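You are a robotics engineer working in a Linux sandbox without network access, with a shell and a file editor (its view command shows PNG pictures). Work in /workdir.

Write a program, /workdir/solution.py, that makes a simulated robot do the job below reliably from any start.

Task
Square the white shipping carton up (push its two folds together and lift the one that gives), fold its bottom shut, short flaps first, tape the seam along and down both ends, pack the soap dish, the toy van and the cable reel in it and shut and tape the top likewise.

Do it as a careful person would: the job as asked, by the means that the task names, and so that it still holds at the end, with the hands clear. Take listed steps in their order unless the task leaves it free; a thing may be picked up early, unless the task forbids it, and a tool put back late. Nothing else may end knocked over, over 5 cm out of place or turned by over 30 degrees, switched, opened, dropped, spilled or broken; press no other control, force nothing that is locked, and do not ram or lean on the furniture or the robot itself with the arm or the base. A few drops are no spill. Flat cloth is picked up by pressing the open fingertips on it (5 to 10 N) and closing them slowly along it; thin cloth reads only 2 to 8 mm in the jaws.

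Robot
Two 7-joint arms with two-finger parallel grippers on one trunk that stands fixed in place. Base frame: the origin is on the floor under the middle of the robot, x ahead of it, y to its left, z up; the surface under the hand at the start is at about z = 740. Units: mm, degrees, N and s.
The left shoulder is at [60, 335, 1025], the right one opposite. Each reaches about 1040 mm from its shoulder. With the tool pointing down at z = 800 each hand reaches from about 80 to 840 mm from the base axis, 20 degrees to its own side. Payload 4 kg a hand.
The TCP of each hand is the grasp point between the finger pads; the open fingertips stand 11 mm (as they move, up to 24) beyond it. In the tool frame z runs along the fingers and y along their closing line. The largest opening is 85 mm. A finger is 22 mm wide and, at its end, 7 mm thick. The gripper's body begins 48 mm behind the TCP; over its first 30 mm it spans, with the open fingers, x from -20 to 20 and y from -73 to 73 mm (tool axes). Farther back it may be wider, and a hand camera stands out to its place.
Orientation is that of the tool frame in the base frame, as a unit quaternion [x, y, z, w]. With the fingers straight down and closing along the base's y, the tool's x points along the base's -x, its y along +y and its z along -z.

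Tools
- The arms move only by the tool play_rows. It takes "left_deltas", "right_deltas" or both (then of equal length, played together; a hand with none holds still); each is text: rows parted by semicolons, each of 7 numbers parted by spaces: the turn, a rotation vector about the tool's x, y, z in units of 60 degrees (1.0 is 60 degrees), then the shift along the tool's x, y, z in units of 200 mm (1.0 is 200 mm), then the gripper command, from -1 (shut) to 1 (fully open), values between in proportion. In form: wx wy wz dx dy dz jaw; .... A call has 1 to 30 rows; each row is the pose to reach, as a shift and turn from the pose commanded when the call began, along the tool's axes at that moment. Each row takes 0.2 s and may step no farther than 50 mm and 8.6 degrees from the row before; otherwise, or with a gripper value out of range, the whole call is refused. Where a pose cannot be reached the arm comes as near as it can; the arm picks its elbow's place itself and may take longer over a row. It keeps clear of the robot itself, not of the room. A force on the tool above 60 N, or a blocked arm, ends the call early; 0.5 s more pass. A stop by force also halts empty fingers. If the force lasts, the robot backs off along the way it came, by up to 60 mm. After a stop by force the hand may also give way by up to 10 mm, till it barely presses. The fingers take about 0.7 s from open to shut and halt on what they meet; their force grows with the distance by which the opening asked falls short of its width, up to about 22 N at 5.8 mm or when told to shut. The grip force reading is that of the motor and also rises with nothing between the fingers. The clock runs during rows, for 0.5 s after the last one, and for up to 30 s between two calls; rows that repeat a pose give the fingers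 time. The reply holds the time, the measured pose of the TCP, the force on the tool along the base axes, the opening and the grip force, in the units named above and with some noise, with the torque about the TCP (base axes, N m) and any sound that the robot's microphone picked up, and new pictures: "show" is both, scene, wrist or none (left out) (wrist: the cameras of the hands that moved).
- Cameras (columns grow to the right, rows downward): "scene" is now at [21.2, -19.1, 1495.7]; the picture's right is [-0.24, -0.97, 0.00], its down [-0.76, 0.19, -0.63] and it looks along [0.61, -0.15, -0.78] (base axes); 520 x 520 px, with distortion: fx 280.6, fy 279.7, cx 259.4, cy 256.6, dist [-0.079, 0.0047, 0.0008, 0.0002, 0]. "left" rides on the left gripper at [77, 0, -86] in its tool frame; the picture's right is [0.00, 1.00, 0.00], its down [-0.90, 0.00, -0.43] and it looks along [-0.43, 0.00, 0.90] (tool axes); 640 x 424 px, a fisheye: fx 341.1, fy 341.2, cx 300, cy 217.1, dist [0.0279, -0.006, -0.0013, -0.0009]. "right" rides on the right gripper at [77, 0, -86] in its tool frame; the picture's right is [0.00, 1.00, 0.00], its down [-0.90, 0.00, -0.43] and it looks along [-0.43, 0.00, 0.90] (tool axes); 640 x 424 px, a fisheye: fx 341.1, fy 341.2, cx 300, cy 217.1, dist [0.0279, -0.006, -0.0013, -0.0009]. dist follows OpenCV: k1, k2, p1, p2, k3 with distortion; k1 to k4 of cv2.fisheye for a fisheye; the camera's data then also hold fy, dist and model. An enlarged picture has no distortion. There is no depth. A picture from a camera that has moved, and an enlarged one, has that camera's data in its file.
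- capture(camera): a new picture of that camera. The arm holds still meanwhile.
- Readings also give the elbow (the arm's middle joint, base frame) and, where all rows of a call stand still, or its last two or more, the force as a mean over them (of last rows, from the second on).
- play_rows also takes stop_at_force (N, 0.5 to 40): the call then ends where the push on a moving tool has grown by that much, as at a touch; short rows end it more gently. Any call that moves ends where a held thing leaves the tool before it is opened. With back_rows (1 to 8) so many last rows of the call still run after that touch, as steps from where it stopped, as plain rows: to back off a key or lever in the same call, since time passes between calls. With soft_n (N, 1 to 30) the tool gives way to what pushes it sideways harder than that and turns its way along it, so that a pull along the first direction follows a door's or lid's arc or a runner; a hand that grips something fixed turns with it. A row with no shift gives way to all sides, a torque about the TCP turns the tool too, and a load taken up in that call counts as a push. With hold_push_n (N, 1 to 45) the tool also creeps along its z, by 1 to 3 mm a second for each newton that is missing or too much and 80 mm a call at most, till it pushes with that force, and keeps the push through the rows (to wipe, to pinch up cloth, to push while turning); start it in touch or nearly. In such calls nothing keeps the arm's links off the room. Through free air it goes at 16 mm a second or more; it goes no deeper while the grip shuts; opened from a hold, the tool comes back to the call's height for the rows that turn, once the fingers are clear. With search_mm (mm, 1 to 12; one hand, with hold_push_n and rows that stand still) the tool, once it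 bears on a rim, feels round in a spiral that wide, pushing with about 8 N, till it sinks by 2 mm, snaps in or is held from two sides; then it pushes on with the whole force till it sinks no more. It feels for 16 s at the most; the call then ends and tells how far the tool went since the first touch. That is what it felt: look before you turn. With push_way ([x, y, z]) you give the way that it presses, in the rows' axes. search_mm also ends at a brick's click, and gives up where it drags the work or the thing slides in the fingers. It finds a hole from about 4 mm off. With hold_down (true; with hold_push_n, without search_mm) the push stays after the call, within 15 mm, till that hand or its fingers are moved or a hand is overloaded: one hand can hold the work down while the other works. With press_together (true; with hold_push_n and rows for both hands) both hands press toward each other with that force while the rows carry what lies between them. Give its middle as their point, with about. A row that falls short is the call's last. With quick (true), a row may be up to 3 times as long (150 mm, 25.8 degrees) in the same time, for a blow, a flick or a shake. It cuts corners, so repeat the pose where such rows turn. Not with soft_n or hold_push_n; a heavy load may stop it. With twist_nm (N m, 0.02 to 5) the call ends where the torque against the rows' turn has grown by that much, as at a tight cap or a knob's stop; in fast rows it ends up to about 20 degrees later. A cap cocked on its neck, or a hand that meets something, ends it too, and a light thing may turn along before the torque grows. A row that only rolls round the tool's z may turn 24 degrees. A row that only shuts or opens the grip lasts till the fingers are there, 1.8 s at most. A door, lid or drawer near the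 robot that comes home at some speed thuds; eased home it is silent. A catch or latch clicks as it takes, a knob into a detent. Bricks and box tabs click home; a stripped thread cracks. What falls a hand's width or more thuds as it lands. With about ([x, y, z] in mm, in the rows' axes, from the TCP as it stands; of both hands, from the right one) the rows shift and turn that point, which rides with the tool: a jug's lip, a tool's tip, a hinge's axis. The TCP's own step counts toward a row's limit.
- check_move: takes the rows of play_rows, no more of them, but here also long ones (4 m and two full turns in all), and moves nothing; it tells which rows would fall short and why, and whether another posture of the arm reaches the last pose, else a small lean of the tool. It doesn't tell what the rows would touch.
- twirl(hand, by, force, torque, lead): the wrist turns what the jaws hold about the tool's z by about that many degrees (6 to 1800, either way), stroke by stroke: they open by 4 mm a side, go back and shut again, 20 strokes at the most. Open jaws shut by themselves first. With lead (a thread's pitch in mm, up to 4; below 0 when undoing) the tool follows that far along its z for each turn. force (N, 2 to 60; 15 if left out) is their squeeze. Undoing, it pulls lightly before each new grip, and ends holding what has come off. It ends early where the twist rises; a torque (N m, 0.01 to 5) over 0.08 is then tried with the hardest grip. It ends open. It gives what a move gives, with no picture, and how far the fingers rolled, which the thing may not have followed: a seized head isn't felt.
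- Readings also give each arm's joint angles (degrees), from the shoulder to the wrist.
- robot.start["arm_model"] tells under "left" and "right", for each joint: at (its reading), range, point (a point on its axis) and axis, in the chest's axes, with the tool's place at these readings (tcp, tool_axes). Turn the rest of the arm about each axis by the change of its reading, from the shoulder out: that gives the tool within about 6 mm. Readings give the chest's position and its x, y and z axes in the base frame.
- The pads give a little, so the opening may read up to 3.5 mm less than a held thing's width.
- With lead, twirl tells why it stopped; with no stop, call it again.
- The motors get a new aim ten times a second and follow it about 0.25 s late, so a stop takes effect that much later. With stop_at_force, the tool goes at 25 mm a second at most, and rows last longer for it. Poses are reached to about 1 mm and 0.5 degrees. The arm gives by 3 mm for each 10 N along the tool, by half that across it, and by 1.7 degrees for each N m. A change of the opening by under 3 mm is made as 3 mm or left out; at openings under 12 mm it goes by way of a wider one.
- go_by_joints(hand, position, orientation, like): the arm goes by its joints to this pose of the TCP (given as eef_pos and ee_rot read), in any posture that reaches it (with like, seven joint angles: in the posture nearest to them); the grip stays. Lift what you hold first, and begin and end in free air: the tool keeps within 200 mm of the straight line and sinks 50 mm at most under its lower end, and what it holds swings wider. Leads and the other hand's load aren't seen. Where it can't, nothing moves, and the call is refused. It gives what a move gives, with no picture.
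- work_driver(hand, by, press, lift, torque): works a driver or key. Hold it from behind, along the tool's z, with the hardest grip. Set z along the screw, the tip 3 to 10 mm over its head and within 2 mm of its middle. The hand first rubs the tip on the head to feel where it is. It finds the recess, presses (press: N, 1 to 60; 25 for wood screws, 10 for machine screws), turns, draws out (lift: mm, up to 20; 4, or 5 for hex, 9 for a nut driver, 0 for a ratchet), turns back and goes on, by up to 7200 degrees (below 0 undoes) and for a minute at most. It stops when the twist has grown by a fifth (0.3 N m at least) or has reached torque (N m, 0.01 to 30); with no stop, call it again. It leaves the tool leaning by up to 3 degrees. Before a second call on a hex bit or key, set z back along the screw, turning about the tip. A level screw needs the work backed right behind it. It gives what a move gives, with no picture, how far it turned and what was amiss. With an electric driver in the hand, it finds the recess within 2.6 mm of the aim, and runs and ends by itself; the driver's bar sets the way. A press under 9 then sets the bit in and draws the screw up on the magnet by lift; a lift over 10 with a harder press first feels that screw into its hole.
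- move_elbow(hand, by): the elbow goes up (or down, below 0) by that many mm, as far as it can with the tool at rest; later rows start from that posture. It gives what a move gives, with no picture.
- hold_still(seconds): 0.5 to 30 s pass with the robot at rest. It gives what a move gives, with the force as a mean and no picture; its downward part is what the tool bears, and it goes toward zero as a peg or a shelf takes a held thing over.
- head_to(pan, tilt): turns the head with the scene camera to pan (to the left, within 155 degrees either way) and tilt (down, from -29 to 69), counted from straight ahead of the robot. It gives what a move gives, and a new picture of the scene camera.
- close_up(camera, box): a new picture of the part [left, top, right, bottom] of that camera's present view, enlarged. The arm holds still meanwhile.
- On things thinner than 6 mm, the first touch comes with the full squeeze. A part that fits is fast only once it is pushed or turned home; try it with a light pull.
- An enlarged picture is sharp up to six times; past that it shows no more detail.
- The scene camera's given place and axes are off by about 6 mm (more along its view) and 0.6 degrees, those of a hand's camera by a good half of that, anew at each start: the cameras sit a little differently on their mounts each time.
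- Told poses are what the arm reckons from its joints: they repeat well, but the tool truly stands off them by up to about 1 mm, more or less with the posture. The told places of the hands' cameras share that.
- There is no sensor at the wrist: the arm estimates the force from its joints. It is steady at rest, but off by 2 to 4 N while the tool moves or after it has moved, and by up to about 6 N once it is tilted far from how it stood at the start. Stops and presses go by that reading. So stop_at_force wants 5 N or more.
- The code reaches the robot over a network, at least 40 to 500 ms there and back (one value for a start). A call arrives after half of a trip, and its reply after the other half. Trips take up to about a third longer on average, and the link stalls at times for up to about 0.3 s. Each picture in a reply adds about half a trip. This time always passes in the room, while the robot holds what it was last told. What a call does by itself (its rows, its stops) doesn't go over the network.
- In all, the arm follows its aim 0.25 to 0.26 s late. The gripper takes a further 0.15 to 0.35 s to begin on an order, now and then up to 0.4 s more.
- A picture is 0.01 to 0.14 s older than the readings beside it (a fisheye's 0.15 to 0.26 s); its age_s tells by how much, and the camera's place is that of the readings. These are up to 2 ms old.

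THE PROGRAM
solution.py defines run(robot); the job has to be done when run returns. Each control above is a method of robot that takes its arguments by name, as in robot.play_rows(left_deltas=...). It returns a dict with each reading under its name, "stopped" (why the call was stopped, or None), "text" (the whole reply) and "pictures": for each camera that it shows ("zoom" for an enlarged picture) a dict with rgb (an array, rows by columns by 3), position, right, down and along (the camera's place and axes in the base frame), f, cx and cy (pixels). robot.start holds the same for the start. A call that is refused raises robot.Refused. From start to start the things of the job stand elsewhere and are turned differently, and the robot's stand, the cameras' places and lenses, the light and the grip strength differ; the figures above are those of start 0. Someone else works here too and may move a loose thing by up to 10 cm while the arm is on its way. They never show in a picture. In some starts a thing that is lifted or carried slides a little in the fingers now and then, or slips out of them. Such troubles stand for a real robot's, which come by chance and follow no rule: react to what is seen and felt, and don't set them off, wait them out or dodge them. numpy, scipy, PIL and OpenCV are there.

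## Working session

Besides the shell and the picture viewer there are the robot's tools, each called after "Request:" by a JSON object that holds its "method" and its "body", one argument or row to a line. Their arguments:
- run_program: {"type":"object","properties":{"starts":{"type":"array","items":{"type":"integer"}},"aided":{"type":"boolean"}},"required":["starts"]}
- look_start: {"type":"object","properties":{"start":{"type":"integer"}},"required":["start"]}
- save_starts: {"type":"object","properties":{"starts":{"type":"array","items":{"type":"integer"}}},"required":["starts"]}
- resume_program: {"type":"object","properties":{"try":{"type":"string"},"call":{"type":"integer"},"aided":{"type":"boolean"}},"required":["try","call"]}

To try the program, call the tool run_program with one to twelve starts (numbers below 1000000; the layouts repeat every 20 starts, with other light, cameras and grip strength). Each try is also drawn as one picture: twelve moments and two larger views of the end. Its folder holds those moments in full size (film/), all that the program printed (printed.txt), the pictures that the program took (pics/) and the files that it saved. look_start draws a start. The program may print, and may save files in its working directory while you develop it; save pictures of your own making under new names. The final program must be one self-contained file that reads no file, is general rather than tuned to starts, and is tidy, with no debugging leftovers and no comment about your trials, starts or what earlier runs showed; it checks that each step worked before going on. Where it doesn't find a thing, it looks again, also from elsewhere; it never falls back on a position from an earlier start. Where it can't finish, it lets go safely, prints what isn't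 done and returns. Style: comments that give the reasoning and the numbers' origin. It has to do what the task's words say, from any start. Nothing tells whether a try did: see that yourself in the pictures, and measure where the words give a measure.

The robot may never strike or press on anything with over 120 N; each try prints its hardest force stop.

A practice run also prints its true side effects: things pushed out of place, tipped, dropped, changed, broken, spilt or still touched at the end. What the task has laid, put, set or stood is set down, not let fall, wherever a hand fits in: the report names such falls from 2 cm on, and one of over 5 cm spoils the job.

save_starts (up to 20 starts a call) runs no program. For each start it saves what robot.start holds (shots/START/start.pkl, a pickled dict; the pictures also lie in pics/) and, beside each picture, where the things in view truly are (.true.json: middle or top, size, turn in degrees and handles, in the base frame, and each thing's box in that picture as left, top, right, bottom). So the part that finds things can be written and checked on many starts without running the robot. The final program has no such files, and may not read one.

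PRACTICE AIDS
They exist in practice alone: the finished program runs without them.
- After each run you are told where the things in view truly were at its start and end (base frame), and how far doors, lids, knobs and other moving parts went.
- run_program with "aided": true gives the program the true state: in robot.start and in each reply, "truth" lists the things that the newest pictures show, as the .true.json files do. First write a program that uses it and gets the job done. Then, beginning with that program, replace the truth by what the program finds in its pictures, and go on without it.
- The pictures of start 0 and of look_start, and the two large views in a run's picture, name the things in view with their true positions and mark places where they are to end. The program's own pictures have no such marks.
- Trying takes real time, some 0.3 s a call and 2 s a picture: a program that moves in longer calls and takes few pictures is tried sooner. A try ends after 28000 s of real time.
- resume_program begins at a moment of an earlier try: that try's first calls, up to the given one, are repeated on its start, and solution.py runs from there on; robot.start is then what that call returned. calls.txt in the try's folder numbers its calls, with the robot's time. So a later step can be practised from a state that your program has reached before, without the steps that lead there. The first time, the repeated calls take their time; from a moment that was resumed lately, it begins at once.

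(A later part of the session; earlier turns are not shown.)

Request:
{"method": "run_program", "body": {
  "starts": [0,2,6,12,13,17],
  "aided": true
}}

```text
start 0: the program ran to its end; ended at 379 s after 182 calls; force stops 0; side effects: none; picture: runs/040_start0/film.png
truly, at the start (base frame, mm): soap dish middle [538.0, -370.0, 760.0], turned -170.0 degrees; white shipping carton inside top [429.0, 131.0, 813.0], turned -89.0 degrees; toy van middle [523.0, -286.0, 767.0], turned -170.0 degrees; cable reel middle [510.0, -212.0, 764.0], turned -170.0 degrees; white shipping carton left wall middle [473.0, 162.0, 748.0], turned to 2.0 degrees (shut 90.0, open 0.0); white shipping carton left bottom flap middle [390.0, 160.0, 748.0], turned to 0.0 degrees (shut 90.0, open 0.0); white shipping carton front bottom flap middle [387.0, 130.0, 742.0], turned to 0.0 degrees (shut 90.0, open 0.0); white shipping carton left top flap middle [555.0, 164.0, 748.0], turned to 0.0 degrees (shut 90.0, open 0.0); white shipping carton front top flap middle [560.0, 134.0, 742.0], turned to 0.0 degrees (shut 90.0, open 0.0); white shipping carton back wall middle [476.0, -8.0, 751.0], turned to 178.0 degrees (shut 90.0, open 0.0); white shipping carton back bottom flap middle [390.0, -10.0, 751.0], turned to 0.0 degrees (shut 90.0, open 0.0); white shipping carton back top flap middle [563.0, -6.0, 751.0], turned to 0.0 degrees (shut 90.0, open 0.0); blue tape gun middle [515.0, 356.0, 769.0], turned 11.0 degrees; picking board middle [523.0, -286.0, 744.0], turned -170.0 degrees
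truly, at the end (base frame, mm): white shipping carton middle [587.0, 108.0, 792.0], turned -91.0 degrees; soap dish middle [538.0, -370.0, 760.0], turned -170.0 degrees; white shipping carton inside top [515.0, 109.0, 748.0], turned -91.0 degrees; toy van middle [523.0, -286.0, 767.0], turned -170.0 degrees; cable reel middle [510.0, -212.0, 764.0], turned -170.0 degrees; white shipping carton back top flap middle [431.0, 105.0, 876.0], turned to -20.7 degrees (shut 90.0, open 0.0); white shipping carton front top flap middle [593.0, 108.0, 878.0], turned to -9.4 degrees (shut 90.0, open 0.0); white shipping carton left top flap middle [517.0, 208.0, 875.0], turned to 0.0 degrees (shut 90.0, open 0.0); white shipping carton right top flap middle [513.0, 4.0, 875.0], turned to -0.0 degrees (shut 90.0, open 0.0); white shipping carton back wall middle [443.0, 105.0, 792.0], turned to 92.7 degrees (shut 90.0, open 0.0); white shipping carton left wall middle [517.0, 208.0, 792.0], turned to 87.3 degrees (shut 90.0, open 0.0); white shipping carton right wall middle [513.0, 4.0, 792.0], turned to 87.3 degrees (shut 90.0, open 0.0); white shipping carton front bottom flap middle [551.0, 109.0, 742.0], turned to 90.3 degrees (shut 90.0, open 0.0); white shipping carton back bottom flap middle [479.0, 104.0, 742.0], turned to 90.3 degrees (shut 90.0, open 0.0); white shipping carton left bottom flap middle [518.0, 172.0, 746.0], turned to 90.0 degrees (shut 90.0, open 0.0); white shipping carton right bottom flap middle [512.0, 40.0, 746.0], turned to 90.0 degrees (shut 90.0, open 0.0)
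truly, parts that move: white shipping carton left wall turns from 90 (shut) to 0 (open) degrees: 2 at the start, 2 to 135 on the way, 87.3 at the end; white shipping carton left bottom flap turns from 90 (shut) to 0 (open) degrees: 0 at the start, 0 to 148.5 on the way, 90 at the end; white shipping carton front bottom flap turns from 90 (shut) to 0 (open) degrees: 0 at the start, 0 to 90.4 on the way, 90.3 at the end; white shipping carton left top flap turns from 90 (shut) to 0 (open) degrees: 0 at the start, 0 to 0 on the way, 0 at the end; white shipping carton front top flap turns from 90 (shut) to 0 (open) degrees: 0 at the start, -9.4 to 2.4 on the way, -9.4 at the end; white shipping carton back wall turns from 90 (shut) to 0 (open) degrees: 178 at the start, 45 to 178 on the way, 92.7 at the end; white shipping carton back bottom flap turns from 90 (shut) to 0 (open) degrees: 0 at the start, 0 to 90.4 on the way, 90.3 at the end; white shipping carton back top flap turns from 90 (shut) to 0 (open) degrees: 0 at the start, -20.7 to 1.5 on the way, -20.7 at the end
silent [0, 0, 2]
FAIL 11 make room Trouble left hand out of reach, approached as far as the arm can: row 1 (row 1: joint 1 at its end (1 is at the shoulder); short by 11.0 mm and 1.0 degrees)

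start 2: the program ran to its end; ended at 405 s after 177 calls; force stops 0; side effects: none; picture: runs/040_start2/film.png
truly, at the start (base frame, mm): soap dish middle [599.0, -202.0, 760.0], turned -105.0 degrees; white shipping carton inside top [307.0, 175.0, 813.0], turned -80.0 degrees; toy van middle [517.0, -181.0, 767.0], turned -105.0 degrees; cable reel middle [445.0, -162.0, 764.0], turned -105.0 degrees; white shipping carton left top flap middle [427.0, 227.0, 748.0], turned to 0.0 degrees (shut 90.0, open 0.0); white shipping carton front top flap middle [436.0, 198.0, 742.0], turned to 0.0 degrees (shut 90.0, open 0.0); carton leaflet middle [696.0, 157.0, 873.0], turned -90.0 degrees; white shipping carton left wall middle [346.0, 212.0, 748.0], turned to 2.0 degrees (shut 90.0, open 0.0); white shipping carton back top flap middle [460.0, 60.0, 751.0], turned to 0.0 degrees (shut 90.0, open 0.0); picking board middle [517.0, -181.0, 744.0], turned -105.0 degrees; white shipping carton back wall middle [375.0, 45.0, 751.0], turned to 178.0 degrees (shut 90.0, open 0.0); white shipping carton left bottom flap middle [265.0, 198.0, 748.0], turned to 0.0 degrees (shut 90.0, open 0.0); white shipping carton front bottom flap middle [266.0, 168.0, 742.0], turned to 0.0 degrees (shut 90.0, open 0.0); white shipping carton right wall middle [380.0, 15.0, 744.0], turned to 2.0 degrees (shut 90.0, open 0.0); white shipping carton right bottom flap middle [299.0, 1.0, 744.0], turned to -0.0 degrees (shut 90.0, open 0.0); white shipping carton back bottom flap middle [290.0, 30.0, 751.0], turned to 0.0 degrees (shut 90.0, open 0.0)
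truly, at the end (base frame, mm): white shipping carton middle [528.0, 109.0, 792.0], turned -90.0 degrees; soap dish middle [599.0, -202.0, 760.0], turned -105.0 degrees; toy van middle [517.0, -181.0, 767.0], turned -105.0 degrees; cable reel middle [445.0, -162.0, 764.0], turned -105.0 degrees; white shipping carton back top flap middle [386.0, 103.0, 879.0], turned to 1.4 degrees (shut 90.0, open 0.0); white shipping carton front top flap middle [528.0, 109.0, 879.0], turned to 1.3 degrees (shut 90.0, open 0.0); white shipping carton left top flap middle [457.0, 208.0, 875.0], turned to 0.0 degrees (shut 90.0, open 0.0); white shipping carton right top flap middle [456.0, 4.0, 875.0], turned to -0.0 degrees (shut 90.0, open 0.0); white shipping carton back wall middle [385.0, 103.0, 792.0], turned to 92.7 degrees (shut 90.0, open 0.0); white shipping carton left wall middle [457.0, 208.0, 792.0], turned to 87.3 degrees (shut 90.0, open 0.0); white shipping carton right wall middle [456.0, 4.0, 792.0], turned to 87.3 degrees (shut 90.0, open 0.0); carton leaflet middle [696.0, 157.0, 873.0], turned -90.0 degrees; white shipping carton back bottom flap middle [421.0, 103.0, 742.0], turned to 90.3 degrees (shut 90.0, open 0.0); white shipping carton front bottom flap middle [493.0, 109.0, 742.0], turned to 90.3 degrees (shut 90.0, open 0.0); white shipping carton left bottom flap middle [458.0, 172.0, 746.0], turned to 90.0 degrees (shut 90.0, open 0.0); white shipping carton right bottom flap middle [455.0, 40.0, 746.0], turned to 90.0 degrees (shut 90.0, open 0.0)
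truly, parts that move: white shipping carton left top flap turns from 90 (shut) to 0 (open) degrees: 0 at the start, 0 to 0 on the way, 0 at the end; white shipping carton front top flap turns from 90 (shut) to 0 (open) degrees: 0 at the start, -0.6 to 1.7 on the way, 1.3 at the end; white shipping carton left wall turns from 90 (shut) to 0 (open) degrees: 2 at the start, 2 to 135 on the way, 87.3 at the end; white shipping carton back top flap turns from 90 (shut) to 0 (open) degrees: 0 at the start, -0.2 to 2.9 on the way, 1.4 at the end; white shipping carton back wall turns from 90 (shut) to 0 (open) degrees: 178 at the start, 45 to 178 on the way, 92.7 at the end; white shipping carton left bottom flap turns from 90 (shut) to 0 (open) degrees: 0 at the start, 0 to 147.8 on the way, 90 at the end; white shipping carton front bottom flap turns from 90 (shut) to 0 (open) degrees: 0 at the start, 0 to 90.3 on the way, 90.3 at the end; white shipping carton right wall turns from 90 (shut) to 0 (open) degrees: 2 at the start, 2 to 135 on the way, 87.3 at the end
silent [1, 0, 0]
FAIL 10 spread the top flaps Trouble left hand out of reach, approached as far as the arm can: row 19 (row 19: joint 1 at its end (1 is at the shoulder); short by 3.0 mm and 1.0 degrees)

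start 6: the program ran to its end; ended at 373 s after 168 calls; force stops 0; side effects: none; picture: runs/040_start6/film.png
truly, at the start (base frame, mm): soap dish middle [435.0, -443.0, 760.0], turned 177.0 degrees; white shipping carton inside top [295.0, 20.0, 813.0], turned -93.0 degrees; toy van middle [440.0, -359.0, 767.0], turned 177.0 degrees; cable reel middle [445.0, -284.0, 764.0], turned 177.0 degrees; white shipping carton left wall middle [341.0, 48.0, 748.0], turned to 2.0 degrees (shut 90.0, open 0.0); white shipping carton left top flap middle [423.0, 43.0, 748.0], turned to 0.0 degrees (shut 90.0, open 0.0); white shipping carton front top flap middle [425.0, 13.0, 742.0], turned to 0.0 degrees (shut 90.0, open 0.0); white shipping carton left bottom flap middle [259.0, 52.0, 748.0], turned to 0.0 degrees (shut 90.0, open 0.0); white shipping carton front bottom flap middle [253.0, 22.0, 742.0], turned to 0.0 degrees (shut 90.0, open 0.0); white shipping carton back wall middle [332.0, -122.0, 751.0], turned to 178.0 degrees (shut 90.0, open 0.0); white shipping carton back top flap middle [418.0, -127.0, 751.0], turned to 0.0 degrees (shut 90.0, open 0.0); picking board middle [440.0, -359.0, 744.0], turned 177.0 degrees; white shipping carton right wall middle [330.0, -152.0, 744.0], turned to 2.0 degrees (shut 90.0, open 0.0); white shipping carton back bottom flap middle [246.0, -117.0, 751.0], turned to 0.0 degrees (shut 90.0, open 0.0); white shipping carton right top flap middle [413.0, -156.0, 744.0], turned to -0.0 degrees (shut 90.0, open 0.0); white shipping carton right bottom flap middle [248.0, -148.0, 744.0], turned to -0.0 degrees (shut 90.0, open 0.0)
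truly, at the end (base frame, mm): white shipping carton middle [528.0, 107.0, 792.0], turned -90.0 degrees; soap dish middle [437.0, -448.0, 760.0], turned 177.0 degrees; toy van middle [442.0, -363.0, 767.0], turned 177.0 degrees; cable reel middle [445.0, -289.0, 764.0], turned 177.0 degrees; white shipping carton front top flap middle [528.0, 107.0, 879.0], turned to 1.2 degrees (shut 90.0, open 0.0); white shipping carton back top flap middle [386.0, 102.0, 879.0], turned to 1.4 degrees (shut 90.0, open 0.0); white shipping carton left top flap middle [457.0, 207.0, 875.0], turned to -0.0 degrees (shut 90.0, open 0.0); white shipping carton right top flap middle [456.0, 3.0, 875.0], turned to 0.0 degrees (shut 90.0, open 0.0); white shipping carton back wall middle [385.0, 102.0, 792.0], turned to 92.6 degrees (shut 90.0, open 0.0); white shipping carton left wall middle [457.0, 207.0, 792.0], turned to 87.4 degrees (shut 90.0, open 0.0); white shipping carton right wall middle [456.0, 3.0, 792.0], turned to 87.4 degrees (shut 90.0, open 0.0); carton leaflet middle [703.0, 4.0, 873.0], turned -92.0 degrees; white shipping carton front bottom flap middle [493.0, 108.0, 742.0], turned to 90.3 degrees (shut 90.0, open 0.0); white shipping carton back bottom flap middle [420.0, 102.0, 742.0], turned to 90.3 degrees (shut 90.0, open 0.0); white shipping carton left bottom flap middle [458.0, 171.0, 746.0], turned to 90.0 degrees (shut 90.0, open 0.0); white shipping carton right bottom flap middle [455.0, 38.0, 746.0], turned to 90.0 degrees (shut 90.0, open 0.0)
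truly, parts that move: white shipping carton left wall turns from 90 (shut) to 0 (open) degrees: 2 at the start, 2 to 135 on the way, 87.4 at the end; white shipping carton left top flap turns from 90 (shut) to 0 (open) degrees: 0 at the start, 0 to 0 on the way, -0 at the end; white shipping carton front top flap turns from 90 (shut) to 0 (open) degrees: 0 at the start, 0 to 1.3 on the way, 1.2 at the end; white shipping carton left bottom flap turns from 90 (shut) to 0 (open) degrees: 0 at the start, 0 to 147.6 on the way, 90 at the end; white shipping carton front bottom flap turns from 90 (shut) to 0 (open) degrees: 0 at the start, 0 to 90.3 on the way, 90.3 at the end; white shipping carton back wall turns from 90 (shut) to 0 (open) degrees: 178 at the start, 45 to 178 on the way, 92.6 at the end; white shipping carton back top flap turns from 90 (shut) to 0 (open) degrees: 0 at the start, 0 to 1.4 on the way, 1.4 at the end; white shipping carton right wall turns from 90 (shut) to 0 (open) degrees: 2 at the start, 2 to 135 on the way, 87.4 at the end
silent [0, 0, 0]
FAIL 10 spread the top flaps Trouble left hand out of reach, approached as far as the arm can: row 19 (row 19: joint 1 at its end (1 is at the shoulder); short by 4.0 mm and 2.0 degrees)

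start 12: the program ran to its end; ended at 390 s after 180 calls; force stops 0; side effects: none; picture: runs/040_start12/film.png
truly, at the start (base frame, mm): white shipping carton middle [370.0, 267.0, 742.0], turned -97.0 degrees; soap dish middle [433.0, -96.0, 760.0], turned -8.0 degrees; white shipping carton inside top [326.0, 272.0, 813.0], turned -97.0 degrees; toy van middle [420.0, -180.0, 767.0], turned -8.0 degrees; cable reel middle [410.0, -254.0, 764.0], turned -8.0 degrees; blue tape gun middle [417.0, 470.0, 769.0], turned 5.0 degrees; white shipping carton left top flap middle [456.0, 287.0, 748.0], turned to 0.0 degrees (shut 90.0, open 0.0); white shipping carton left wall middle [374.0, 297.0, 748.0], turned to 2.0 degrees (shut 90.0, open 0.0); white shipping carton front top flap middle [456.0, 257.0, 742.0], turned to 0.0 degrees (shut 90.0, open 0.0); picking board middle [420.0, -180.0, 744.0], turned -8.0 degrees; carton leaflet middle [712.0, 254.0, 873.0], turned -91.0 degrees; white shipping carton left bottom flap middle [292.0, 307.0, 748.0], turned to 0.0 degrees (shut 90.0, open 0.0); white shipping carton back top flap middle [439.0, 118.0, 751.0], turned to 0.0 degrees (shut 90.0, open 0.0); white shipping carton front bottom flap middle [284.0, 277.0, 742.0], turned to 0.0 degrees (shut 90.0, open 0.0); white shipping carton right wall middle [350.0, 98.0, 744.0], turned to 2.0 degrees (shut 90.0, open 0.0); white shipping carton back wall middle [353.0, 128.0, 751.0], turned to 178.0 degrees (shut 90.0, open 0.0)
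truly, at the end (base frame, mm): white shipping carton middle [585.0, 120.0, 792.0], turned -90.0 degrees; soap dish middle [433.0, -96.0, 760.0], turned -8.0 degrees; white shipping carton inside top [513.0, 120.0, 748.0], turned -90.0 degrees; toy van middle [420.0, -180.0, 767.0], turned -8.0 degrees; cable reel middle [410.0, -254.0, 764.0], turned -8.0 degrees; white shipping carton back top flap middle [429.0, 113.0, 876.0], turned to -20.9 degrees (shut 90.0, open 0.0); white shipping carton front top flap middle [591.0, 120.0, 878.0], turned to -8.8 degrees (shut 90.0, open 0.0); white shipping carton left top flap middle [513.0, 218.0, 875.0], turned to 0.0 degrees (shut 90.0, open 0.0); white shipping carton right top flap middle [514.0, 15.0, 875.0], turned to -0.0 degrees (shut 90.0, open 0.0); white shipping carton back wall middle [442.0, 113.0, 792.0], turned to 92.6 degrees (shut 90.0, open 0.0); white shipping carton left wall middle [513.0, 218.0, 792.0], turned to 87.4 degrees (shut 90.0, open 0.0); white shipping carton right wall middle [513.0, 15.0, 792.0], turned to 87.4 degrees (shut 90.0, open 0.0); white shipping carton back bottom flap middle [477.0, 113.0, 742.0], turned to 90.3 degrees (shut 90.0, open 0.0); white shipping carton front bottom flap middle [549.0, 120.0, 742.0], turned to 90.3 degrees (shut 90.0, open 0.0); white shipping carton right bottom flap middle [512.0, 50.0, 746.0], turned to 90.0 degrees (shut 90.0, open 0.0); white shipping carton left bottom flap middle [515.0, 183.0, 746.0], turned to 90.0 degrees (shut 90.0, open 0.0)
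truly, parts that move: white shipping carton left top flap turns from 90 (shut) to 0 (open) degrees: 0 at the start, 0 to 0 on the way, 0 at the end; white shipping carton left wall turns from 90 (shut) to 0 (open) degrees: 2 at the start, 2 to 135 on the way, 87.4 at the end; white shipping carton front top flap turns from 90 (shut) to 0 (open) degrees: 0 at the start, -8.8 to 0.9 on the way, -8.8 at the end; white shipping carton left bottom flap turns from 90 (shut) to 0 (open) degrees: 0 at the start, 0 to 145.6 on the way, 90 at the end; white shipping carton back top flap turns from 90 (shut) to 0 (open) degrees: 0 at the start, -20.9 to 1.9 on the way, -20.9 at the end; white shipping carton front bottom flap turns from 90 (shut) to 0 (open) degrees: 0 at the start, 0 to 90.3 on the way, 90.3 at the end; white shipping carton right wall turns from 90 (shut) to 0 (open) degrees: 2 at the start, 2 to 135 on the way, 87.4 at the end; white shipping carton back wall turns from 90 (shut) to 0 (open) degrees: 178 at the start, 45 to 178 on the way, 92.6 at the end
silent [0, 0, 0]
FAIL 11 make room Trouble left hand out of reach, approached as far as the arm can: row 2 (row 2: joint 1, 6 at its end (1 is at the shoulder); short by 19.0 mm and 0.0 degrees)

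start 13: the program ran to its end; ended at 232 s after 103 calls; force stops 0; side effects: order box back bottom is still touched; order box front bottom is still touched; order gun is still touched; picture: runs/040_start13/film.png
truly, at the start (base frame, mm): soap dish middle [497.0, -267.0, 760.0], turned 39.0 degrees; white shipping carton inside top [395.0, 110.0, 813.0], turned -90.0 degrees; toy van middle [550.0, -333.0, 767.0], turned 39.0 degrees; cable reel middle [597.0, -392.0, 764.0], turned 39.0 degrees; picking board middle [550.0, -333.0, 744.0], turned 39.0 degrees; white shipping carton right wall middle [440.0, -60.0, 744.0], turned to 2.0 degrees (shut 90.0, open 0.0); white shipping carton right top flap middle [522.0, -60.0, 744.0], turned to -0.0 degrees (shut 90.0, open 0.0); white shipping carton back wall middle [440.0, -30.0, 751.0], turned to 178.0 degrees (shut 90.0, open 0.0); white shipping carton back top flap middle [526.0, -30.0, 751.0], turned to 0.0 degrees (shut 90.0, open 0.0); white shipping carton left wall middle [440.0, 140.0, 748.0], turned to 2.0 degrees (shut 90.0, open 0.0); white shipping carton right bottom flap middle [358.0, -60.0, 744.0], turned to -0.0 degrees (shut 90.0, open 0.0); white shipping carton left top flap middle [522.0, 140.0, 748.0], turned to 0.0 degrees (shut 90.0, open 0.0); white shipping carton left bottom flap middle [358.0, 140.0, 748.0], turned to 0.0 degrees (shut 90.0, open 0.0); white shipping carton back bottom flap middle [354.0, -30.0, 751.0], turned to 0.0 degrees (shut 90.0, open 0.0); white shipping carton front top flap middle [526.0, 110.0, 742.0], turned to 0.0 degrees (shut 90.0, open 0.0); white shipping carton front bottom flap middle [354.0, 110.0, 742.0], turned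 to 0.0 degrees (shut 90.0, open 0.0)
truly, at the end (base frame, mm): white shipping carton middle [362.0, 116.0, 861.0], turned -137.0 degrees; soap dish middle [497.0, -267.0, 760.0], turned 39.0 degrees; white shipping carton inside top [411.0, 64.0, 906.0], turned -137.0 degrees; toy van middle [550.0, -333.0, 767.0], turned 39.0 degrees; cable reel middle [597.0, -392.0, 764.0], turned 39.0 degrees; white shipping carton left bottom flap middle [456.0, 108.0, 908.0], turned to 90.7 degrees (shut 90.0, open 0.0); white shipping carton left wall middle [483.0, 131.0, 861.0], turned to 87.2 degrees (shut 90.0, open 0.0); white shipping carton front bottom flap middle [387.0, 90.0, 912.0], turned to 90.3 degrees (shut 90.0, open 0.0); blue tape gun middle [257.0, -77.0, 1105.0], turned 47.0 degrees; white shipping carton back bottom flap middle [432.0, 33.0, 912.0], turned to 90.4 degrees (shut 90.0, open 0.0); white shipping carton back wall middle [456.0, 7.0, 861.0], turned to 92.8 degrees (shut 90.0, open 0.0); white shipping carton right bottom flap middle [362.0, 15.0, 907.0], turned to 92.0 degrees (shut 90.0, open 0.0); white shipping carton left top flap middle [483.0, 131.0, 779.0], turned to -0.0 degrees (shut 90.0, open 0.0); white shipping carton front top flap middle [362.0, 115.0, 775.0], turned to 0.9 degrees (shut 90.0, open 0.0); white shipping carton right wall middle [335.0, -9.0, 861.0], turned to 87.2 degrees (shut 90.0, open 0.0); white shipping carton right top flap middle [335.0, -9.0, 779.0], turned to 0.0 degrees (shut 90.0, open 0.0)
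truly, parts that move: white shipping carton right wall turns from 90 (shut) to 0 (open) degrees: 2 at the start, 2 to 135 on the way, 87.2 at the end; white shipping carton right top flap turns from 90 (shut) to 0 (open) degrees: -0 at the start, -0 to -0 on the way, 0 at the end; white shipping carton back wall turns from 90 (shut) to 0 (open) degrees: 178 at the start, 45 to 178 on the way, 92.8 at the end; white shipping carton back top flap turns from 90 (shut) to 0 (open) degrees: 0 at the start, -0.1 to 1.5 on the way, 1.1 at the end; white shipping carton left wall turns from 90 (shut) to 0 (open) degrees: 2 at the start, 2 to 135 on the way, 87.2 at the end; white shipping carton right bottom flap turns from 90 (shut) to 0 (open) degrees: -0 at the start, -0 to 152.5 on the way, 92 at the end; white shipping carton left top flap turns from 90 (shut) to 0 (open) degrees: 0 at the start, 0 to 0 on the way, -0 at the end; white shipping carton left bottom flap turns from 90 (shut) to 0 (open) degrees: 0 at the start, 0 to 150.9 on the way, 90.7 at the end
FAIL 7 tape the seam (bottom) Trouble left hand out of reach, approached as far as the arm can: row 1 (row 1: the arm would meet the other arm; short by 4.0 mm and 1.0 degrees)

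start 17: the program ran to its end; ended at 545 s after 270 calls; force stops 0; side effects: none; picture: runs/040_start17/film.png
truly, at the start (base frame, mm): white shipping carton middle [360.0, 245.0, 742.0], turned -90.0 degrees; soap dish middle [473.0, -66.0, 760.0], turned 6.0 degrees; white shipping carton inside top [315.0, 245.0, 813.0], turned -90.0 degrees; toy van middle [482.0, -151.0, 767.0], turned 6.0 degrees; cable reel middle [490.0, -226.0, 764.0], turned 6.0 degrees; blue tape gun middle [451.0, 530.0, 769.0], turned -8.0 degrees; white shipping carton left top flap middle [442.0, 275.0, 748.0], turned to 0.0 degrees (shut 90.0, open 0.0); picking board middle [482.0, -151.0, 744.0], turned 6.0 degrees; white shipping carton front top flap middle [446.0, 245.0, 742.0], turned to 0.0 degrees (shut 90.0, open 0.0); white shipping carton left wall middle [360.0, 275.0, 748.0], turned to 2.0 degrees (shut 90.0, open 0.0); white shipping carton back top flap middle [446.0, 105.0, 751.0], turned to 0.0 degrees (shut 90.0, open 0.0); white shipping carton right wall middle [360.0, 75.0, 744.0], turned to 2.0 degrees (shut 90.0, open 0.0); white shipping carton back wall middle [360.0, 105.0, 751.0], turned to 178.0 degrees (shut 90.0, open 0.0); carton leaflet middle [708.0, 77.0, 873.0], turned -92.0 degrees; white shipping carton left bottom flap middle [278.0, 275.0, 748.0], turned to 0.0 degrees (shut 90.0, open 0.0); white shipping carton right bottom flap middle [277.0, 75.0, 744.0], turned to -0.0 degrees (shut 90.0, open 0.0)
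truly, at the end (base frame, mm): white shipping carton middle [531.0, 141.0, 792.0], turned -87.0 degrees; soap dish middle [454.0, 72.0, 758.0], turned -6.0 degrees; white shipping carton inside top [459.0, 137.0, 748.0], turned -87.0 degrees; toy van middle [467.0, 137.0, 762.0], turned -177.0 degrees; cable reel middle [441.0, 202.0, 762.0], turned 26.0 degrees; white shipping carton left top flap middle [456.0, 201.0, 839.0], turned to 90.1 degrees (shut 90.0, open 0.0); blue tape gun middle [451.0, 529.0, 769.0], turned -8.0 degrees; white shipping carton left wall middle [453.0, 236.0, 792.0], turned to 88.0 degrees (shut 90.0, open 0.0); white shipping carton back top flap middle [366.0, 127.0, 871.0], turned to -38.4 degrees (shut 90.0, open 0.0); white shipping carton front top flap middle [553.0, 143.0, 871.0], turned to -37.8 degrees (shut 90.0, open 0.0); picking board middle [482.0, -151.0, 744.0], turned 6.0 degrees; white shipping carton left bottom flap middle [456.0, 201.0, 746.0], turned to 89.9 degrees (shut 90.0, open 0.0); white shipping carton back wall middle [388.0, 128.0, 792.0], turned to 92.0 degrees (shut 90.0, open 0.0); white shipping carton right top flap middle [462.0, 69.0, 840.0], turned to 88.0 degrees (shut 90.0, open 0.0)
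truly, parts that move: white shipping carton left top flap turns from 90 (shut) to 0 (open) degrees: 0 at the start, 0 to 149.2 on the way, 90.1 at the end; white shipping carton front top flap turns from 90 (shut) to 0 (open) degrees: 0 at the start, -71.2 to 1.2 on the way, -37.8 at the end; white shipping carton left wall turns from 90 (shut) to 0 (open) degrees: 2 at the start, 2 to 135 on the way, 88 at the end; white shipping carton back top flap turns from 90 (shut) to 0 (open) degrees: 0 at the start, -71.7 to 2 on the way, -38.4 at the end; white shipping carton right wall turns from 90 (shut) to 0 (open) degrees: 2 at the start, 2 to 135 on the way, 88 at the end; white shipping carton back wall turns from 90 (shut) to 0 (open) degrees: 178 at the start, 45 to 178 on the way, 92 at the end; white shipping carton left bottom flap turns from 90 (shut) to 0 (open) degrees: 0 at the start, 0 to 148.4 on the way, 89.9 at the end; white shipping carton right bottom flap turns from 90 (shut) to 0 (open) degrees: -0 at the start, -0 to 147.8 on the way, 89.9 at the end
silent [0, 0, 0]
FAIL 16 move it to the taping place (top) Trouble the carton does not stay in one place
```

```bash
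cd /workdir; ls -d runs/04*; for s in 0 2 6 12 13 17; do echo "## $s"; grep -E "GUN|tape gun|-- done" runs/040_start$s/log.txt | cut -c1-220 | grep -vE "done [0-5] "; done
```

```text
runs/040_start0
runs/040_start12
runs/040_start13
runs/040_start17
runs/040_start2
runs/040_start6
## 0
  LOC 2 tape gun 1 guess [460 420 0] seen [516.4 368.2 11.6] 0.93 true [515.0 356.0 11.0] err [1.4 12.2 0.6]
-- done 6 call 73 t171 bbf=52 fbf=52 lbf=90 lw=87 rbf=89 
  LOC 13 tape gun 1 guess [516 368 12] seen [515.2 354.8 10.9] 0.98 true [515.0 356.0 11.0] err [0.2 -1.2 -0.1]
  GUN {'centre': [408.0, 82.0, 1121.0], 'yaw': -75.0, 'tilt': 37, 'handles': [[372.0, 149.0, 1178.0]]} model centre [407.8 81.8 1121.9] [406.8 85.8 1147.0]
  LOC 14 tape gun 1 guess [0 0 20 0] seen [9.3 9.4 37.0 -14.3] 0.87
-- done 7 call 149 t312 bbf=90 fbf=90 lbf=90 lw=87 rbf=90 err[4 3 -0]
-- done 8 call 158 t331 bbf=90 fbf=90 lbf=90 lw=87 rbf=90 err[-1 -1 0]
-- done 9 call 172 t362 bbf=90 fbf=90 lbf=90 lw=87 rbf=90 
-- done 10 call 180 t378 bbf=90 btf=-21 fbf=90 ftf=-9 lbf=90 lw=87 rbf=90 err[-60 -1 1]
## 2
  LOC 2 tape gun 1 guess [460 420 0] seen [424.2 566.3 8.0] 0.97 true [414.0 535.0 7.0] err [10.2 31.3 1.0]
-- done 6 call 72 t186 bbf=51 fbf=52 lbf=89 lw=87 rbf=91 
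  LOC 13 tape gun 1 guess [424 566 8] seen [410.3 534.5 7.2] 0.99 true [414.0 535.0 7.0] err [-3.7 -0.5 0.2]
  LOC 14 tape gun 1 guess [410 535 7] seen [411.0 534.6 7.1] 1.00 true [414.0 535.0 7.0] err [-3.0 -0.4 0.1]
  GUN {'centre': [407.0, 84.0, 1134.0], 'yaw': -75.0, 'tilt': 10, 'handles': [[366.0, 169.0, 1151.0]]} model centre [407.8 81.8 1121.9] [406.8 85.8 1147.0]
  LOC 15 tape gun 1 guess [0 0 20 0] seen [3.3 13.2 10.7 1.6] 0.90
  GUN {'centre': [405.0, 87.0, 1112.0], 'yaw': -75.0, 'tilt': 40, 'handles': [[371.0, 152.0, 1172.0]]} model centre [407.8 81.8 1121.9] [406.8 85.8 1147.0]
  LOC 16 tape gun 1 guess [0 0 20 0] seen [3.5 16.2 40.2 -1.2] 0.88
-- done 7 call 153 t346 bbf=90 fbf=90 lbf=90 lw=87 rbf=91 err[3 3 0]
-- done 8 call 161 t365 bbf=90 fbf=90 lbf=90 lw=87 rbf=91 err[-1 1 0]
-- done 9 call 175 t399 bbf=90 fbf=90 lbf=90 lw=87 rbf=90 
## 6
  LOC 2 tape gun 1 guess [460 420 0] seen [458.4 354.5 -5.7] 0.98 true [455.0 354.0 -7.0] err [3.4 0.5 1.3]
-- done 6 call 72 t178 bbf=52 fbf=52 lbf=89 lw=87 rbf=89 
  LOC 13 tape gun 1 guess [458 354 -6] seen [452.6 354.5 -6.4] 0.99 true [455.0 354.0 -7.0] err [-2.4 0.5 0.6]
  GUN {'centre': [407.0, 85.0, 1145.0], 'yaw': -75.0, 'tilt': 2, 'handles': [[366.0, 171.0, 1149.0]]} model centre [407.8 81.8 1121.9] [406.8 85.8 1147.0]
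  LOC 14 tape gun 1 guess [0 0 20 0] seen [8.0 -0.7 1.4 -2.2] 0.91
  GUN {'centre': [408.0, 83.0, 1119.0], 'yaw': -75.0, 'tilt': 39, 'handles': [[372.0, 148.0, 1178.0]]} model centre [407.8 81.8 1121.9] [406.8 85.8 1147.0]
  LOC 15 tape gun 1 guess [0 0 20 0] seen [10.1 0.5 38.3 -5.7] 0.90
-- done 7 call 144 t319 bbf=90 fbf=90 lbf=90 lw=87 rbf=90 err[-0 3 -0]
-- done 8 call 152 t336 bbf=90 fbf=90 lbf=90 lw=87 rbf=90 err[-2 1 -1]
-- done 9 call 166 t368 bbf=90 fbf=90 lbf=90 lw=87 rbf=90 
## 12
  LOC 2 tape gun 1 guess [460 420 0] seen [419.9 478.1 5.2] 0.99 true [417.0 470.0 5.0] err [2.9 8.1 0.2]
-- done 6 call 74 t178 bbf=52 fbf=52 lbf=89 lw=87 rbf=90 
  LOC 13 tape gun 1 guess [420 478 5] seen [413.4 469.4 5.5] 1.00 true [417.0 470.0 5.0] err [-3.6 -0.6 0.5]
  GUN {'centre': [407.0, 83.0, 1147.0], 'yaw': -75.0, 'tilt': 0, 'handles': [[366.0, 169.0, 1147.0]]} model centre [407.8 81.8 1121.9] [406.8 85.8 1147.0]
  LOC 14 tape gun 1 guess [0 0 20 0] seen [6.0 2.2 1.0 -5.9] 0.91
  GUN {'centre': [409.0, 80.0, 1120.0], 'yaw': -75.0, 'tilt': 38, 'handles': [[374.0, 148.0, 1177.0]]} model centre [407.8 81.8 1121.9] [406.8 85.8 1147.0]
  LOC 15 tape gun 1 guess [0 0 20 0] seen [7.3 3.0 38.0 -8.0] 0.87
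-- done 7 call 148 t324 bbf=90 fbf=90 lbf=90 lw=87 rbf=90 err[-5 -4 -1]
-- done 8 call 156 t340 bbf=90 fbf=90 lbf=90 lw=87 rbf=90 err[-1 0 -1]
-- done 9 call 170 t372 fbf=90 lbf=90 lw=87 rbf=90 
-- done 10 call 178 t388 bbf=90 btf=-21 fbf=90 ftf=-9 lbf=90 lw=87 rbf=90 err[-58 -2 0]
## 13
  LOC 2 tape gun 1 guess [460 420 0] seen [452.9 311.3 -6.6] 0.79 true [462.0 319.0 -6.0] err [-9.1 -7.7 -0.6]
-- done 6 call 72 t167 bbf=52 fbf=52 lbf=91 lw=87 rbf=92 
  LOC 13 tape gun 1 guess [453 311 -7] seen [457.4 319.6 -6.1] 0.99 true [462.0 319.0 -6.0] err [-4.6 0.6 -0.1]
  GUN {'centre': [409.0, 80.0, 1139.0], 'yaw': -75.0, 'tilt': 11, 'handles': [[368.0, 164.0, 1157.0]]} model centre [407.8 81.8 1121.9] [406.8 85.8 1147.0]
  LOC 14 tape gun 1 guess [0 0 20 0] seen [4.8 -5.6 11.7 -21.3] 0.90
  GUN {'centre': [409.0, 80.0, 1118.0], 'yaw': -75.0, 'tilt': 39, 'handles': [[373.0, 146.0, 1177.0]]} model centre [407.8 81.8 1121.9] [406.8 85.8 1147.0]
  LOC 15 tape gun 1 guess [0 0 20 0] seen [6.2 -5.5 38.8 -23.9] 0.87
## 17
  LOC 2 tape gun 1 guess [460 420 0] seen [452.7 533.4 -7.0] 0.91 true [451.0 530.0 -8.0] err [1.7 3.4 1.0]
-- done 6 call 72 t168 bbf=52 fbf=52 lbf=90 lw=88 rbf=89 
  LOC 13 tape gun 1 guess [453 533 -7] seen [453.0 529.4 -7.7] 1.00 true [451.0 530.0 -8.0] err [2.0 -0.6 0.3]
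  GUN {'centre': [404.0, 89.0, 1147.0], 'yaw': -75.0, 'tilt': 0, 'handles': [[363.0, 175.0, 1147.0]]} model centre [407.8 81.8 1121.9] [406.8 85.8 1147.0]
  LOC 14 tape gun 1 guess [0 0 20 0] seen [8.1 5.3 0.3 -9.0] 0.90
  GUN {'centre': [407.0, 84.0, 1121.0], 'yaw': -75.0, 'tilt': 39, 'handles': [[372.0, 150.0, 1180.0]]} model centre [407.8 81.8 1121.9] [406.8 85.8 1147.0]
  LOC 15 tape gun 1 guess [0 0 20 0] seen [11.1 3.1 38.8 -10.2] 0.87
-- done 7 call 141 t301 bbf=90 fbf=90 lbf=90 lw=88 rbf=90 err[1 -0 -1]
-- done 8 call 149 t316 bbf=90 fbf=90 lbf=90 lw=88 rbf=90 err[2 1 -1]
-- done 9 call 163 t347 bbf=90 fbf=90 lbf=90 lw=88 rbf=90 
-- done 10 call 171 t363 btf=-38 fbf=90 ftf=-38 lbf=90 lw=88 rbf=90 err[-27 2 0]
-- done 11 call 173 t368 bbf=90 btf=-38 fbf=90 ftf=-38 lbf=90 lw=88 rbf=90 err[-27 2 0]
-- done 12 call 188 t393 bbf=90 btf=-38 fbf=90 ftf=-38 lbf=90 lw=88 rbf=90 err[-14 3 1]
-- done 13 call 203 t426 bbf=90 btf=-38 fbf=90 ftf=-38 lbf=90 lw=88 rbf=90 err[-9 3 0]
-- done 14 call 221 t460 bbf=90 btf=-38 fbf=90 ftf=-38 lbf=90 lw=88 rbf=90 err[-4 1 -3]
-- done 15 call 229 t484 bbf=90 btf=-38 fbf=90 ftf=-38 lbf=90 ltf=90 lw=88 rbf=90 rtf=88 err[-4 1 -3]
```

```bash
cd /workdir; sed -n '/== 7/,/== 8/p' runs/040_start0/log.txt | sed -E 's/ M\[[^]]*\]//' | cut -c1-170
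```

```text
== 7 tape the seam (bottom)
74 t174 travel | R p[400 -330 1100] e[-0.1 0.1 -0.2] F[0.0 -0.5 0.2] w0 q[-20 4 -21 92 1 83 -2]
76 t182 travel | L p[480 343 962] e[-0.6 -0.2 -0.2] F[0.1 -1.3 -1.7] w85 q[-31 26 -42 97 19 64 152]
  LOC 13 tape gun 1 guess [516 368 12] seen [515.2 354.8 10.9] 0.98 true [515.0 356.0 11.0] err [0.2 -1.2 -0.1]
79 t186 fetch | L p[479 331 817] e[-0.3 0.8 -0.2] F[0.0 -0.2 0.6] w55 q[-23 38 -34 109 31 42 140]
80 t189 fetch | L p[479 332 772] e[-0.4 0.9 -0.2] F[0.1 -0.4 0.5] w55 q[-20 43 -29 111 35 35 137]
81 t190 grip | L p[479 332 772] e[-0.2 0.9 -0.1] F[-0.1 -0.6 2.2] w22 q[-20 43 -29 111 35 35 137]
83 t195 fetch | L p[479 331 921] e[-0.3 0.2 -0.9] F[-0.5 -0.3 -4.1] w22 q[-29 29 -42 101 22 58 148]
85 t205 travel | L p[380 120 1149] e[-0.3 0.4 -0.9] F[0.2 -0.2 -4.9] w22 q[23 10 -13 77 2 94 -140]
86 t206 travel | R p[400 -330 1100] e[-0.1 0.0 -0.2] F[-0.2 0.1 0.5] w0 q[-20 4 -21 92 2 83 -2]
  GUN {'centre': [408.0, 82.0, 1121.0], 'yaw': -75.0, 'tilt': 37, 'handles': [[372.0, 149.0, 1178.0]]} model centre [407.8 81.8 1121.9] [406.8 85.8 1147.0]
  LOC 14 tape gun 1 guess [0 0 20 0] seen [9.3 9.4 37.0 -14.3] 0.87
90 t214 travel | L p[276 -76 1161] e[0.0 0.1 -0.8] F[0.9 -0.4 -3.0] w22 q[32 -10 -41 115 41 31 -52]
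91 t217 travel | R p[470 106 1056] e[-0.0 0.3 -0.1] F[-0.3 0.5 -0.1] w85 q[36 46 -34 40 24 98 -15]
  LOC 15 carton 1 guess [420 60 42] seen [426.0 62.1 43.9] 0.85 true [422.5 57.6 44.0] err [3.5 4.5 -0.1]
94 t221 hold_down | R p[476 110 931] e[0.7 0.3 9.8] F[-2.0 -1.1 14.7] w62 q[32 49 -34 59 26 78 -18]
95 t223 lay_strip | L p[285 -80 1049] e[-0.2 -0.1 -0.8] F[0.7 1.8 -3.5] w22 q[29 9 -59 128 88 44 -103]
96 t224 roll | L p[297 -68 1051] e[-2.0 -1.9 -0.6] F[-2.3 -2.8 -4.0] w22 q[24 5 -58 129 89 36 -102]
   TEXT 97 heard: rip
97 t225 roll | L p[299 -68 1052] e[-1.8 -2.2 0.3] F[-3.6 -4.0 -4.5] w22 q[23 5 -58 129 89 34 -102]
   TEXT 98 heard: rip
98 t227 roll | L p[299 -67 1070] e[-2.7 -2.7 -0.8] F[-2.5 -2.7 -3.7] w22 q[21 1 -57 127 80 30 -92]
   TEXT 99 heard: rip
99 t228 roll | L p[300 -67 1089] e[-1.6 -2.8 -0.8] F[-2.2 -2.5 -4.5] w22 q[20 -3 -55 124 70 27 -81]
100 t231 lay_strip | L p[288 -78 1111] e[-0.4 -0.6 -0.5] F[-0.1 0.1 -3.6] w22 q[27 4 -62 119 73 50 -79]
101 t232 roll | L p[283 -82 1099] e[-0.3 -0.2 -0.4] F[1.5 -0.8 -2.9] w22 q[31 7 -62 119 76 54 -83]
102 t233 roll | L p[283 -82 1098] e[-0.2 -0.6 -0.5] F[1.4 -0.4 -3.3] w22 q[31 7 -62 120 76 54 -84]
103 t234 roll | L p[285 -81 1097] e[0.8 0.0 0.0] F[1.9 -0.1 -1.9] w22 q[31 7 -62 120 77 54 -84]
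104 t235 roll | L p[284 -81 1096] e[-0.0 -0.4 0.4] F[1.0 -0.4 0.8] w22 q[31 8 -62 120 77 54 -84]
   TEXT 105 heard: rip
105 t236 roll | L p[285 -80 1095] e[0.2 0.5 1.2] F[0.7 -1.3 3.2] w22 q[32 8 -62 120 78 54 -85]
   TEXT 106 heard: rip
106 t237 roll | L p[299 -66 1094] e[-0.1 0.2 1.7] F[-0.4 0.6 3.7] w22 q[27 4 -61 122 77 48 -82]
   TEXT 107 heard: rip
107 t239 roll | L p[314 -52 1094] e[-0.3 0.6 1.5] F[0.0 -0.6 3.4] w22 q[23 1 -59 124 76 42 -80]
   TEXT 108 heard: rip
108 t240 roll | L p[328 -38 1094] e[-0.2 0.4 1.5] F[-0.9 -1.2 1.9] w22 q[20 -2 -55 126 76 35 -77]
109 t244 lay_strip | R p[469 -84 992] e[0.2 -0.1 0.7] F[0.4 1.5 0.3] w70 q[7 30 -39 83 19 73 -4]
   TEXT 110 heard: rip, rip
110 t246 roll | L p[366 -2 1109] e[-0.2 0.2 0.5] F[-0.8 0.6 0.8] w22 q[28 -10 -25 127 44 13 -42]
   TEXT 111 heard: rip
111 t249 roll | L p[412 42 1119] e[0.5 0.6 0.9] F[0.0 -0.8 4.3] w22 q[80 -15 40 126 5 13 4]
   TEXT 112 heard: rip
112 t252 roll | L p[458 86 1121] e[-0.3 -0.1 2.2] F[-0.5 -2.6 5.9] w22 q[104 -28 70 121 -0 19 15]
   TEXT 113 heard: rip
113 t255 roll | L p[502 129 1113] e[-0.7 -0.4 2.8] F[-1.0 -1.6 7.3] w22 q[112 -42 82 114 -0 27 19]
   TEXT 114 heard: rip
114 t258 roll | L p[544 171 1094] e[-1.3 -0.1 1.9] F[-0.9 -1.9 6.2] w22 q[116 -53 90 105 -0 37 20]
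115 t259 lay_strip | R p[375 13 992] e[-0.5 -0.2 0.5] F[-1.2 0.5 0.2] w70 q[23 29 -39 85 19 72 -20]
116 t262 hold_down | R p[375 14 931] e[-0.4 0.1 10.2] F[-4.4 -3.8 20.6] w62 q[23 33 -38 92 22 63 -23]
   TEXT 117 heard: rip
117 t263 roll | L p[562 188 1090] e[-2.1 -0.7 1.6] F[-1.4 -1.6 7.1] w22 q[117 -56 92 101 0 41 21]
118 t267 lay_strip | L p[607 230 1053] e[-0.5 -0.2 -0.2] F[-1.6 -2.3 -1.9] w22 q[120 -66 97 90 1 49 22]
119 t268 roll | L p[601 225 1057] e[-0.5 0.1 -0.4] F[-0.6 -2.3 -2.9] w22 q[120 -66 96 92 0 48 22]
120 t269 roll | L p[600 224 1058] e[0.1 0.5 -0.0] F[-0.4 -1.3 -2.2] w22 q[120 -66 96 92 0 48 22]
121 t270 roll | L p[599 222 1058] e[0.5 0.7 0.1] F[0.7 -0.5 -2.7] w22 q[120 -65 96 92 0 48 22]
122 t270 roll | L p[598 222 1058] e[0.8 1.8 -0.3] F[2.9 -0.2 -2.7] w22 q[119 -65 96 93 0 48 22]
123 t271 roll | L p[597 220 1058] e[0.8 1.2 0.3] F[2.2 0.0 -3.3] w22 q[119 -65 96 93 0 47 22]
124 t272 roll | L p[596 219 1057] e[1.3 1.3 -0.5] F[2.1 -0.2 -2.7] w22 q[119 -65 96 94 0 47 22]
   TEXT 125 heard: rip
125 t273 roll | L p[594 218 1058] e[1.3 1.9 0.4] F[3.4 0.9 -3.3] w23 q[119 -65 96 94 0 46 22]
126 t274 roll | L p[594 217 1040] e[2.1 2.5 -0.0] F[2.3 1.3 -2.4] w23 q[119 -66 97 96 2 44 23]
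127 t275 roll | L p[593 216 1040] e[2.4 2.9 0.3] F[2.7 2.3 -1.5] w23 q[119 -66 96 96 2 44 23]
128 t276 roll | L p[591 215 1040] e[2.3 3.1 0.1] F[2.9 2.2 -2.5] w23 q[119 -66 96 96 2 44 23]
129 t277 roll | L p[590 214 1040] e[2.1 3.1 0.6] F[3.3 1.9 -2.7] w23 q[119 -66 96 97 1 43 23]
130 t278 roll | L p[588 213 1040] e[2.4 3.5 0.2] F[3.4 2.2 -1.9] w24 q[119 -66 96 97 1 43 23]
131 t279 roll | L p[587 211 1041] e[2.8 3.3 1.1] F[3.7 2.4 -0.8] w24 q[119 -66 96 98 1 43 22]
   TEXT 132 heard: snap
132 t280 roll | L p[586 210 1040] e[2.7 3.9 0.4] F[3.8 2.9 -0.8] w24 q[118 -66 96 98 1 42 22]
133 t280 roll | L p[586 210 1040] e[4.0 5.2 0.5] F[4.4 4.0 -0.5] w25 q[118 -66 96 98 1 42 22]
134 t282 roll | L p[587 211 1022] e[2.1 2.8 0.7] F[3.5 1.5 -1.5] w25 q[119 -68 97 98 2 41 24]
135 t283 roll | L p[586 211 1022] e[2.5 4.1 0.7] F[4.7 2.6 -0.9] w25 q[119 -68 97 99 2 41 24]
136 t285 lay_strip | L p[572 197 1034] e[2.2 2.7 1.1] F[3.6 1.5 -1.3] w25 q[118 -62 96 104 4 36 24]
137 t286 lay_strip | L p[561 186 1046] e[4.3 4.8 2.5] F[6.7 4.4 1.2] w25 q[117 -57 94 108 5 31 23]
138 t287 lay_strip | L p[551 176 1054] e[5.9 5.6 4.2] F[9.1 6.6 6.1] w25 q[116 -53 92 111 6 28 24]
139 t289 lay_strip | L p[540 164 1061] e[6.9 5.9 6.0] F[9.8 5.4 8.5] w25 q[115 -48 91 114 7 24 23]
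140 t290 lay_strip | L p[528 152 1067] e[7.3 5.1 7.9] F[8.8 6.6 10.2] w26 q[114 -43 89 118 7 20 22]
141 t293 lay_strip | L p[567 193 1176] e[-0.7 0.6 0.9] F[0.6 -1.4 -3.1] w22 q[113 -43 85 94 2 46 20]
142 t295 lay_strip | R p[376 13 1012] e[0.3 -0.2 0.3] F[-1.2 -0.5 0.9] w70 q[22 28 -40 83 18 75 -19]
143 t297 travel | R p[400 -331 1100] e[-0.2 -1.0 0.1] F[-1.2 0.7 -0.8] w70 q[-20 5 -22 92 2 84 -2]
144 t304 travel | L p[522 339 906] e[0.2 0.3 0.8] F[0.8 -0.3 -3.2] w22 q[135 -55 99 97 55 79 124]
145 t308 put_back | L p[479 331 773] e[0.1 0.1 1.4] F[-1.0 -2.0 -1.8] w22 q[136 -63 110 113 70 63 109]
146 t309 grip | L p[479 331 773] e[0.1 0.0 1.1] F[0.0 -1.9 -0.7] w55 q[136 -63 110 113 70 63 109]
148 t312 put_back | L p[480 331 892] e[0.5 0.2 -0.2] F[0.0 -0.5 -0.2] w55 q[132 -53 98 107 55 74 118]
-- done 7 call 149 t312 bbf=90 fbf=90 lbf=90 lw=87 rbf=90 err[4 3 -0]
== 8 move it back
```

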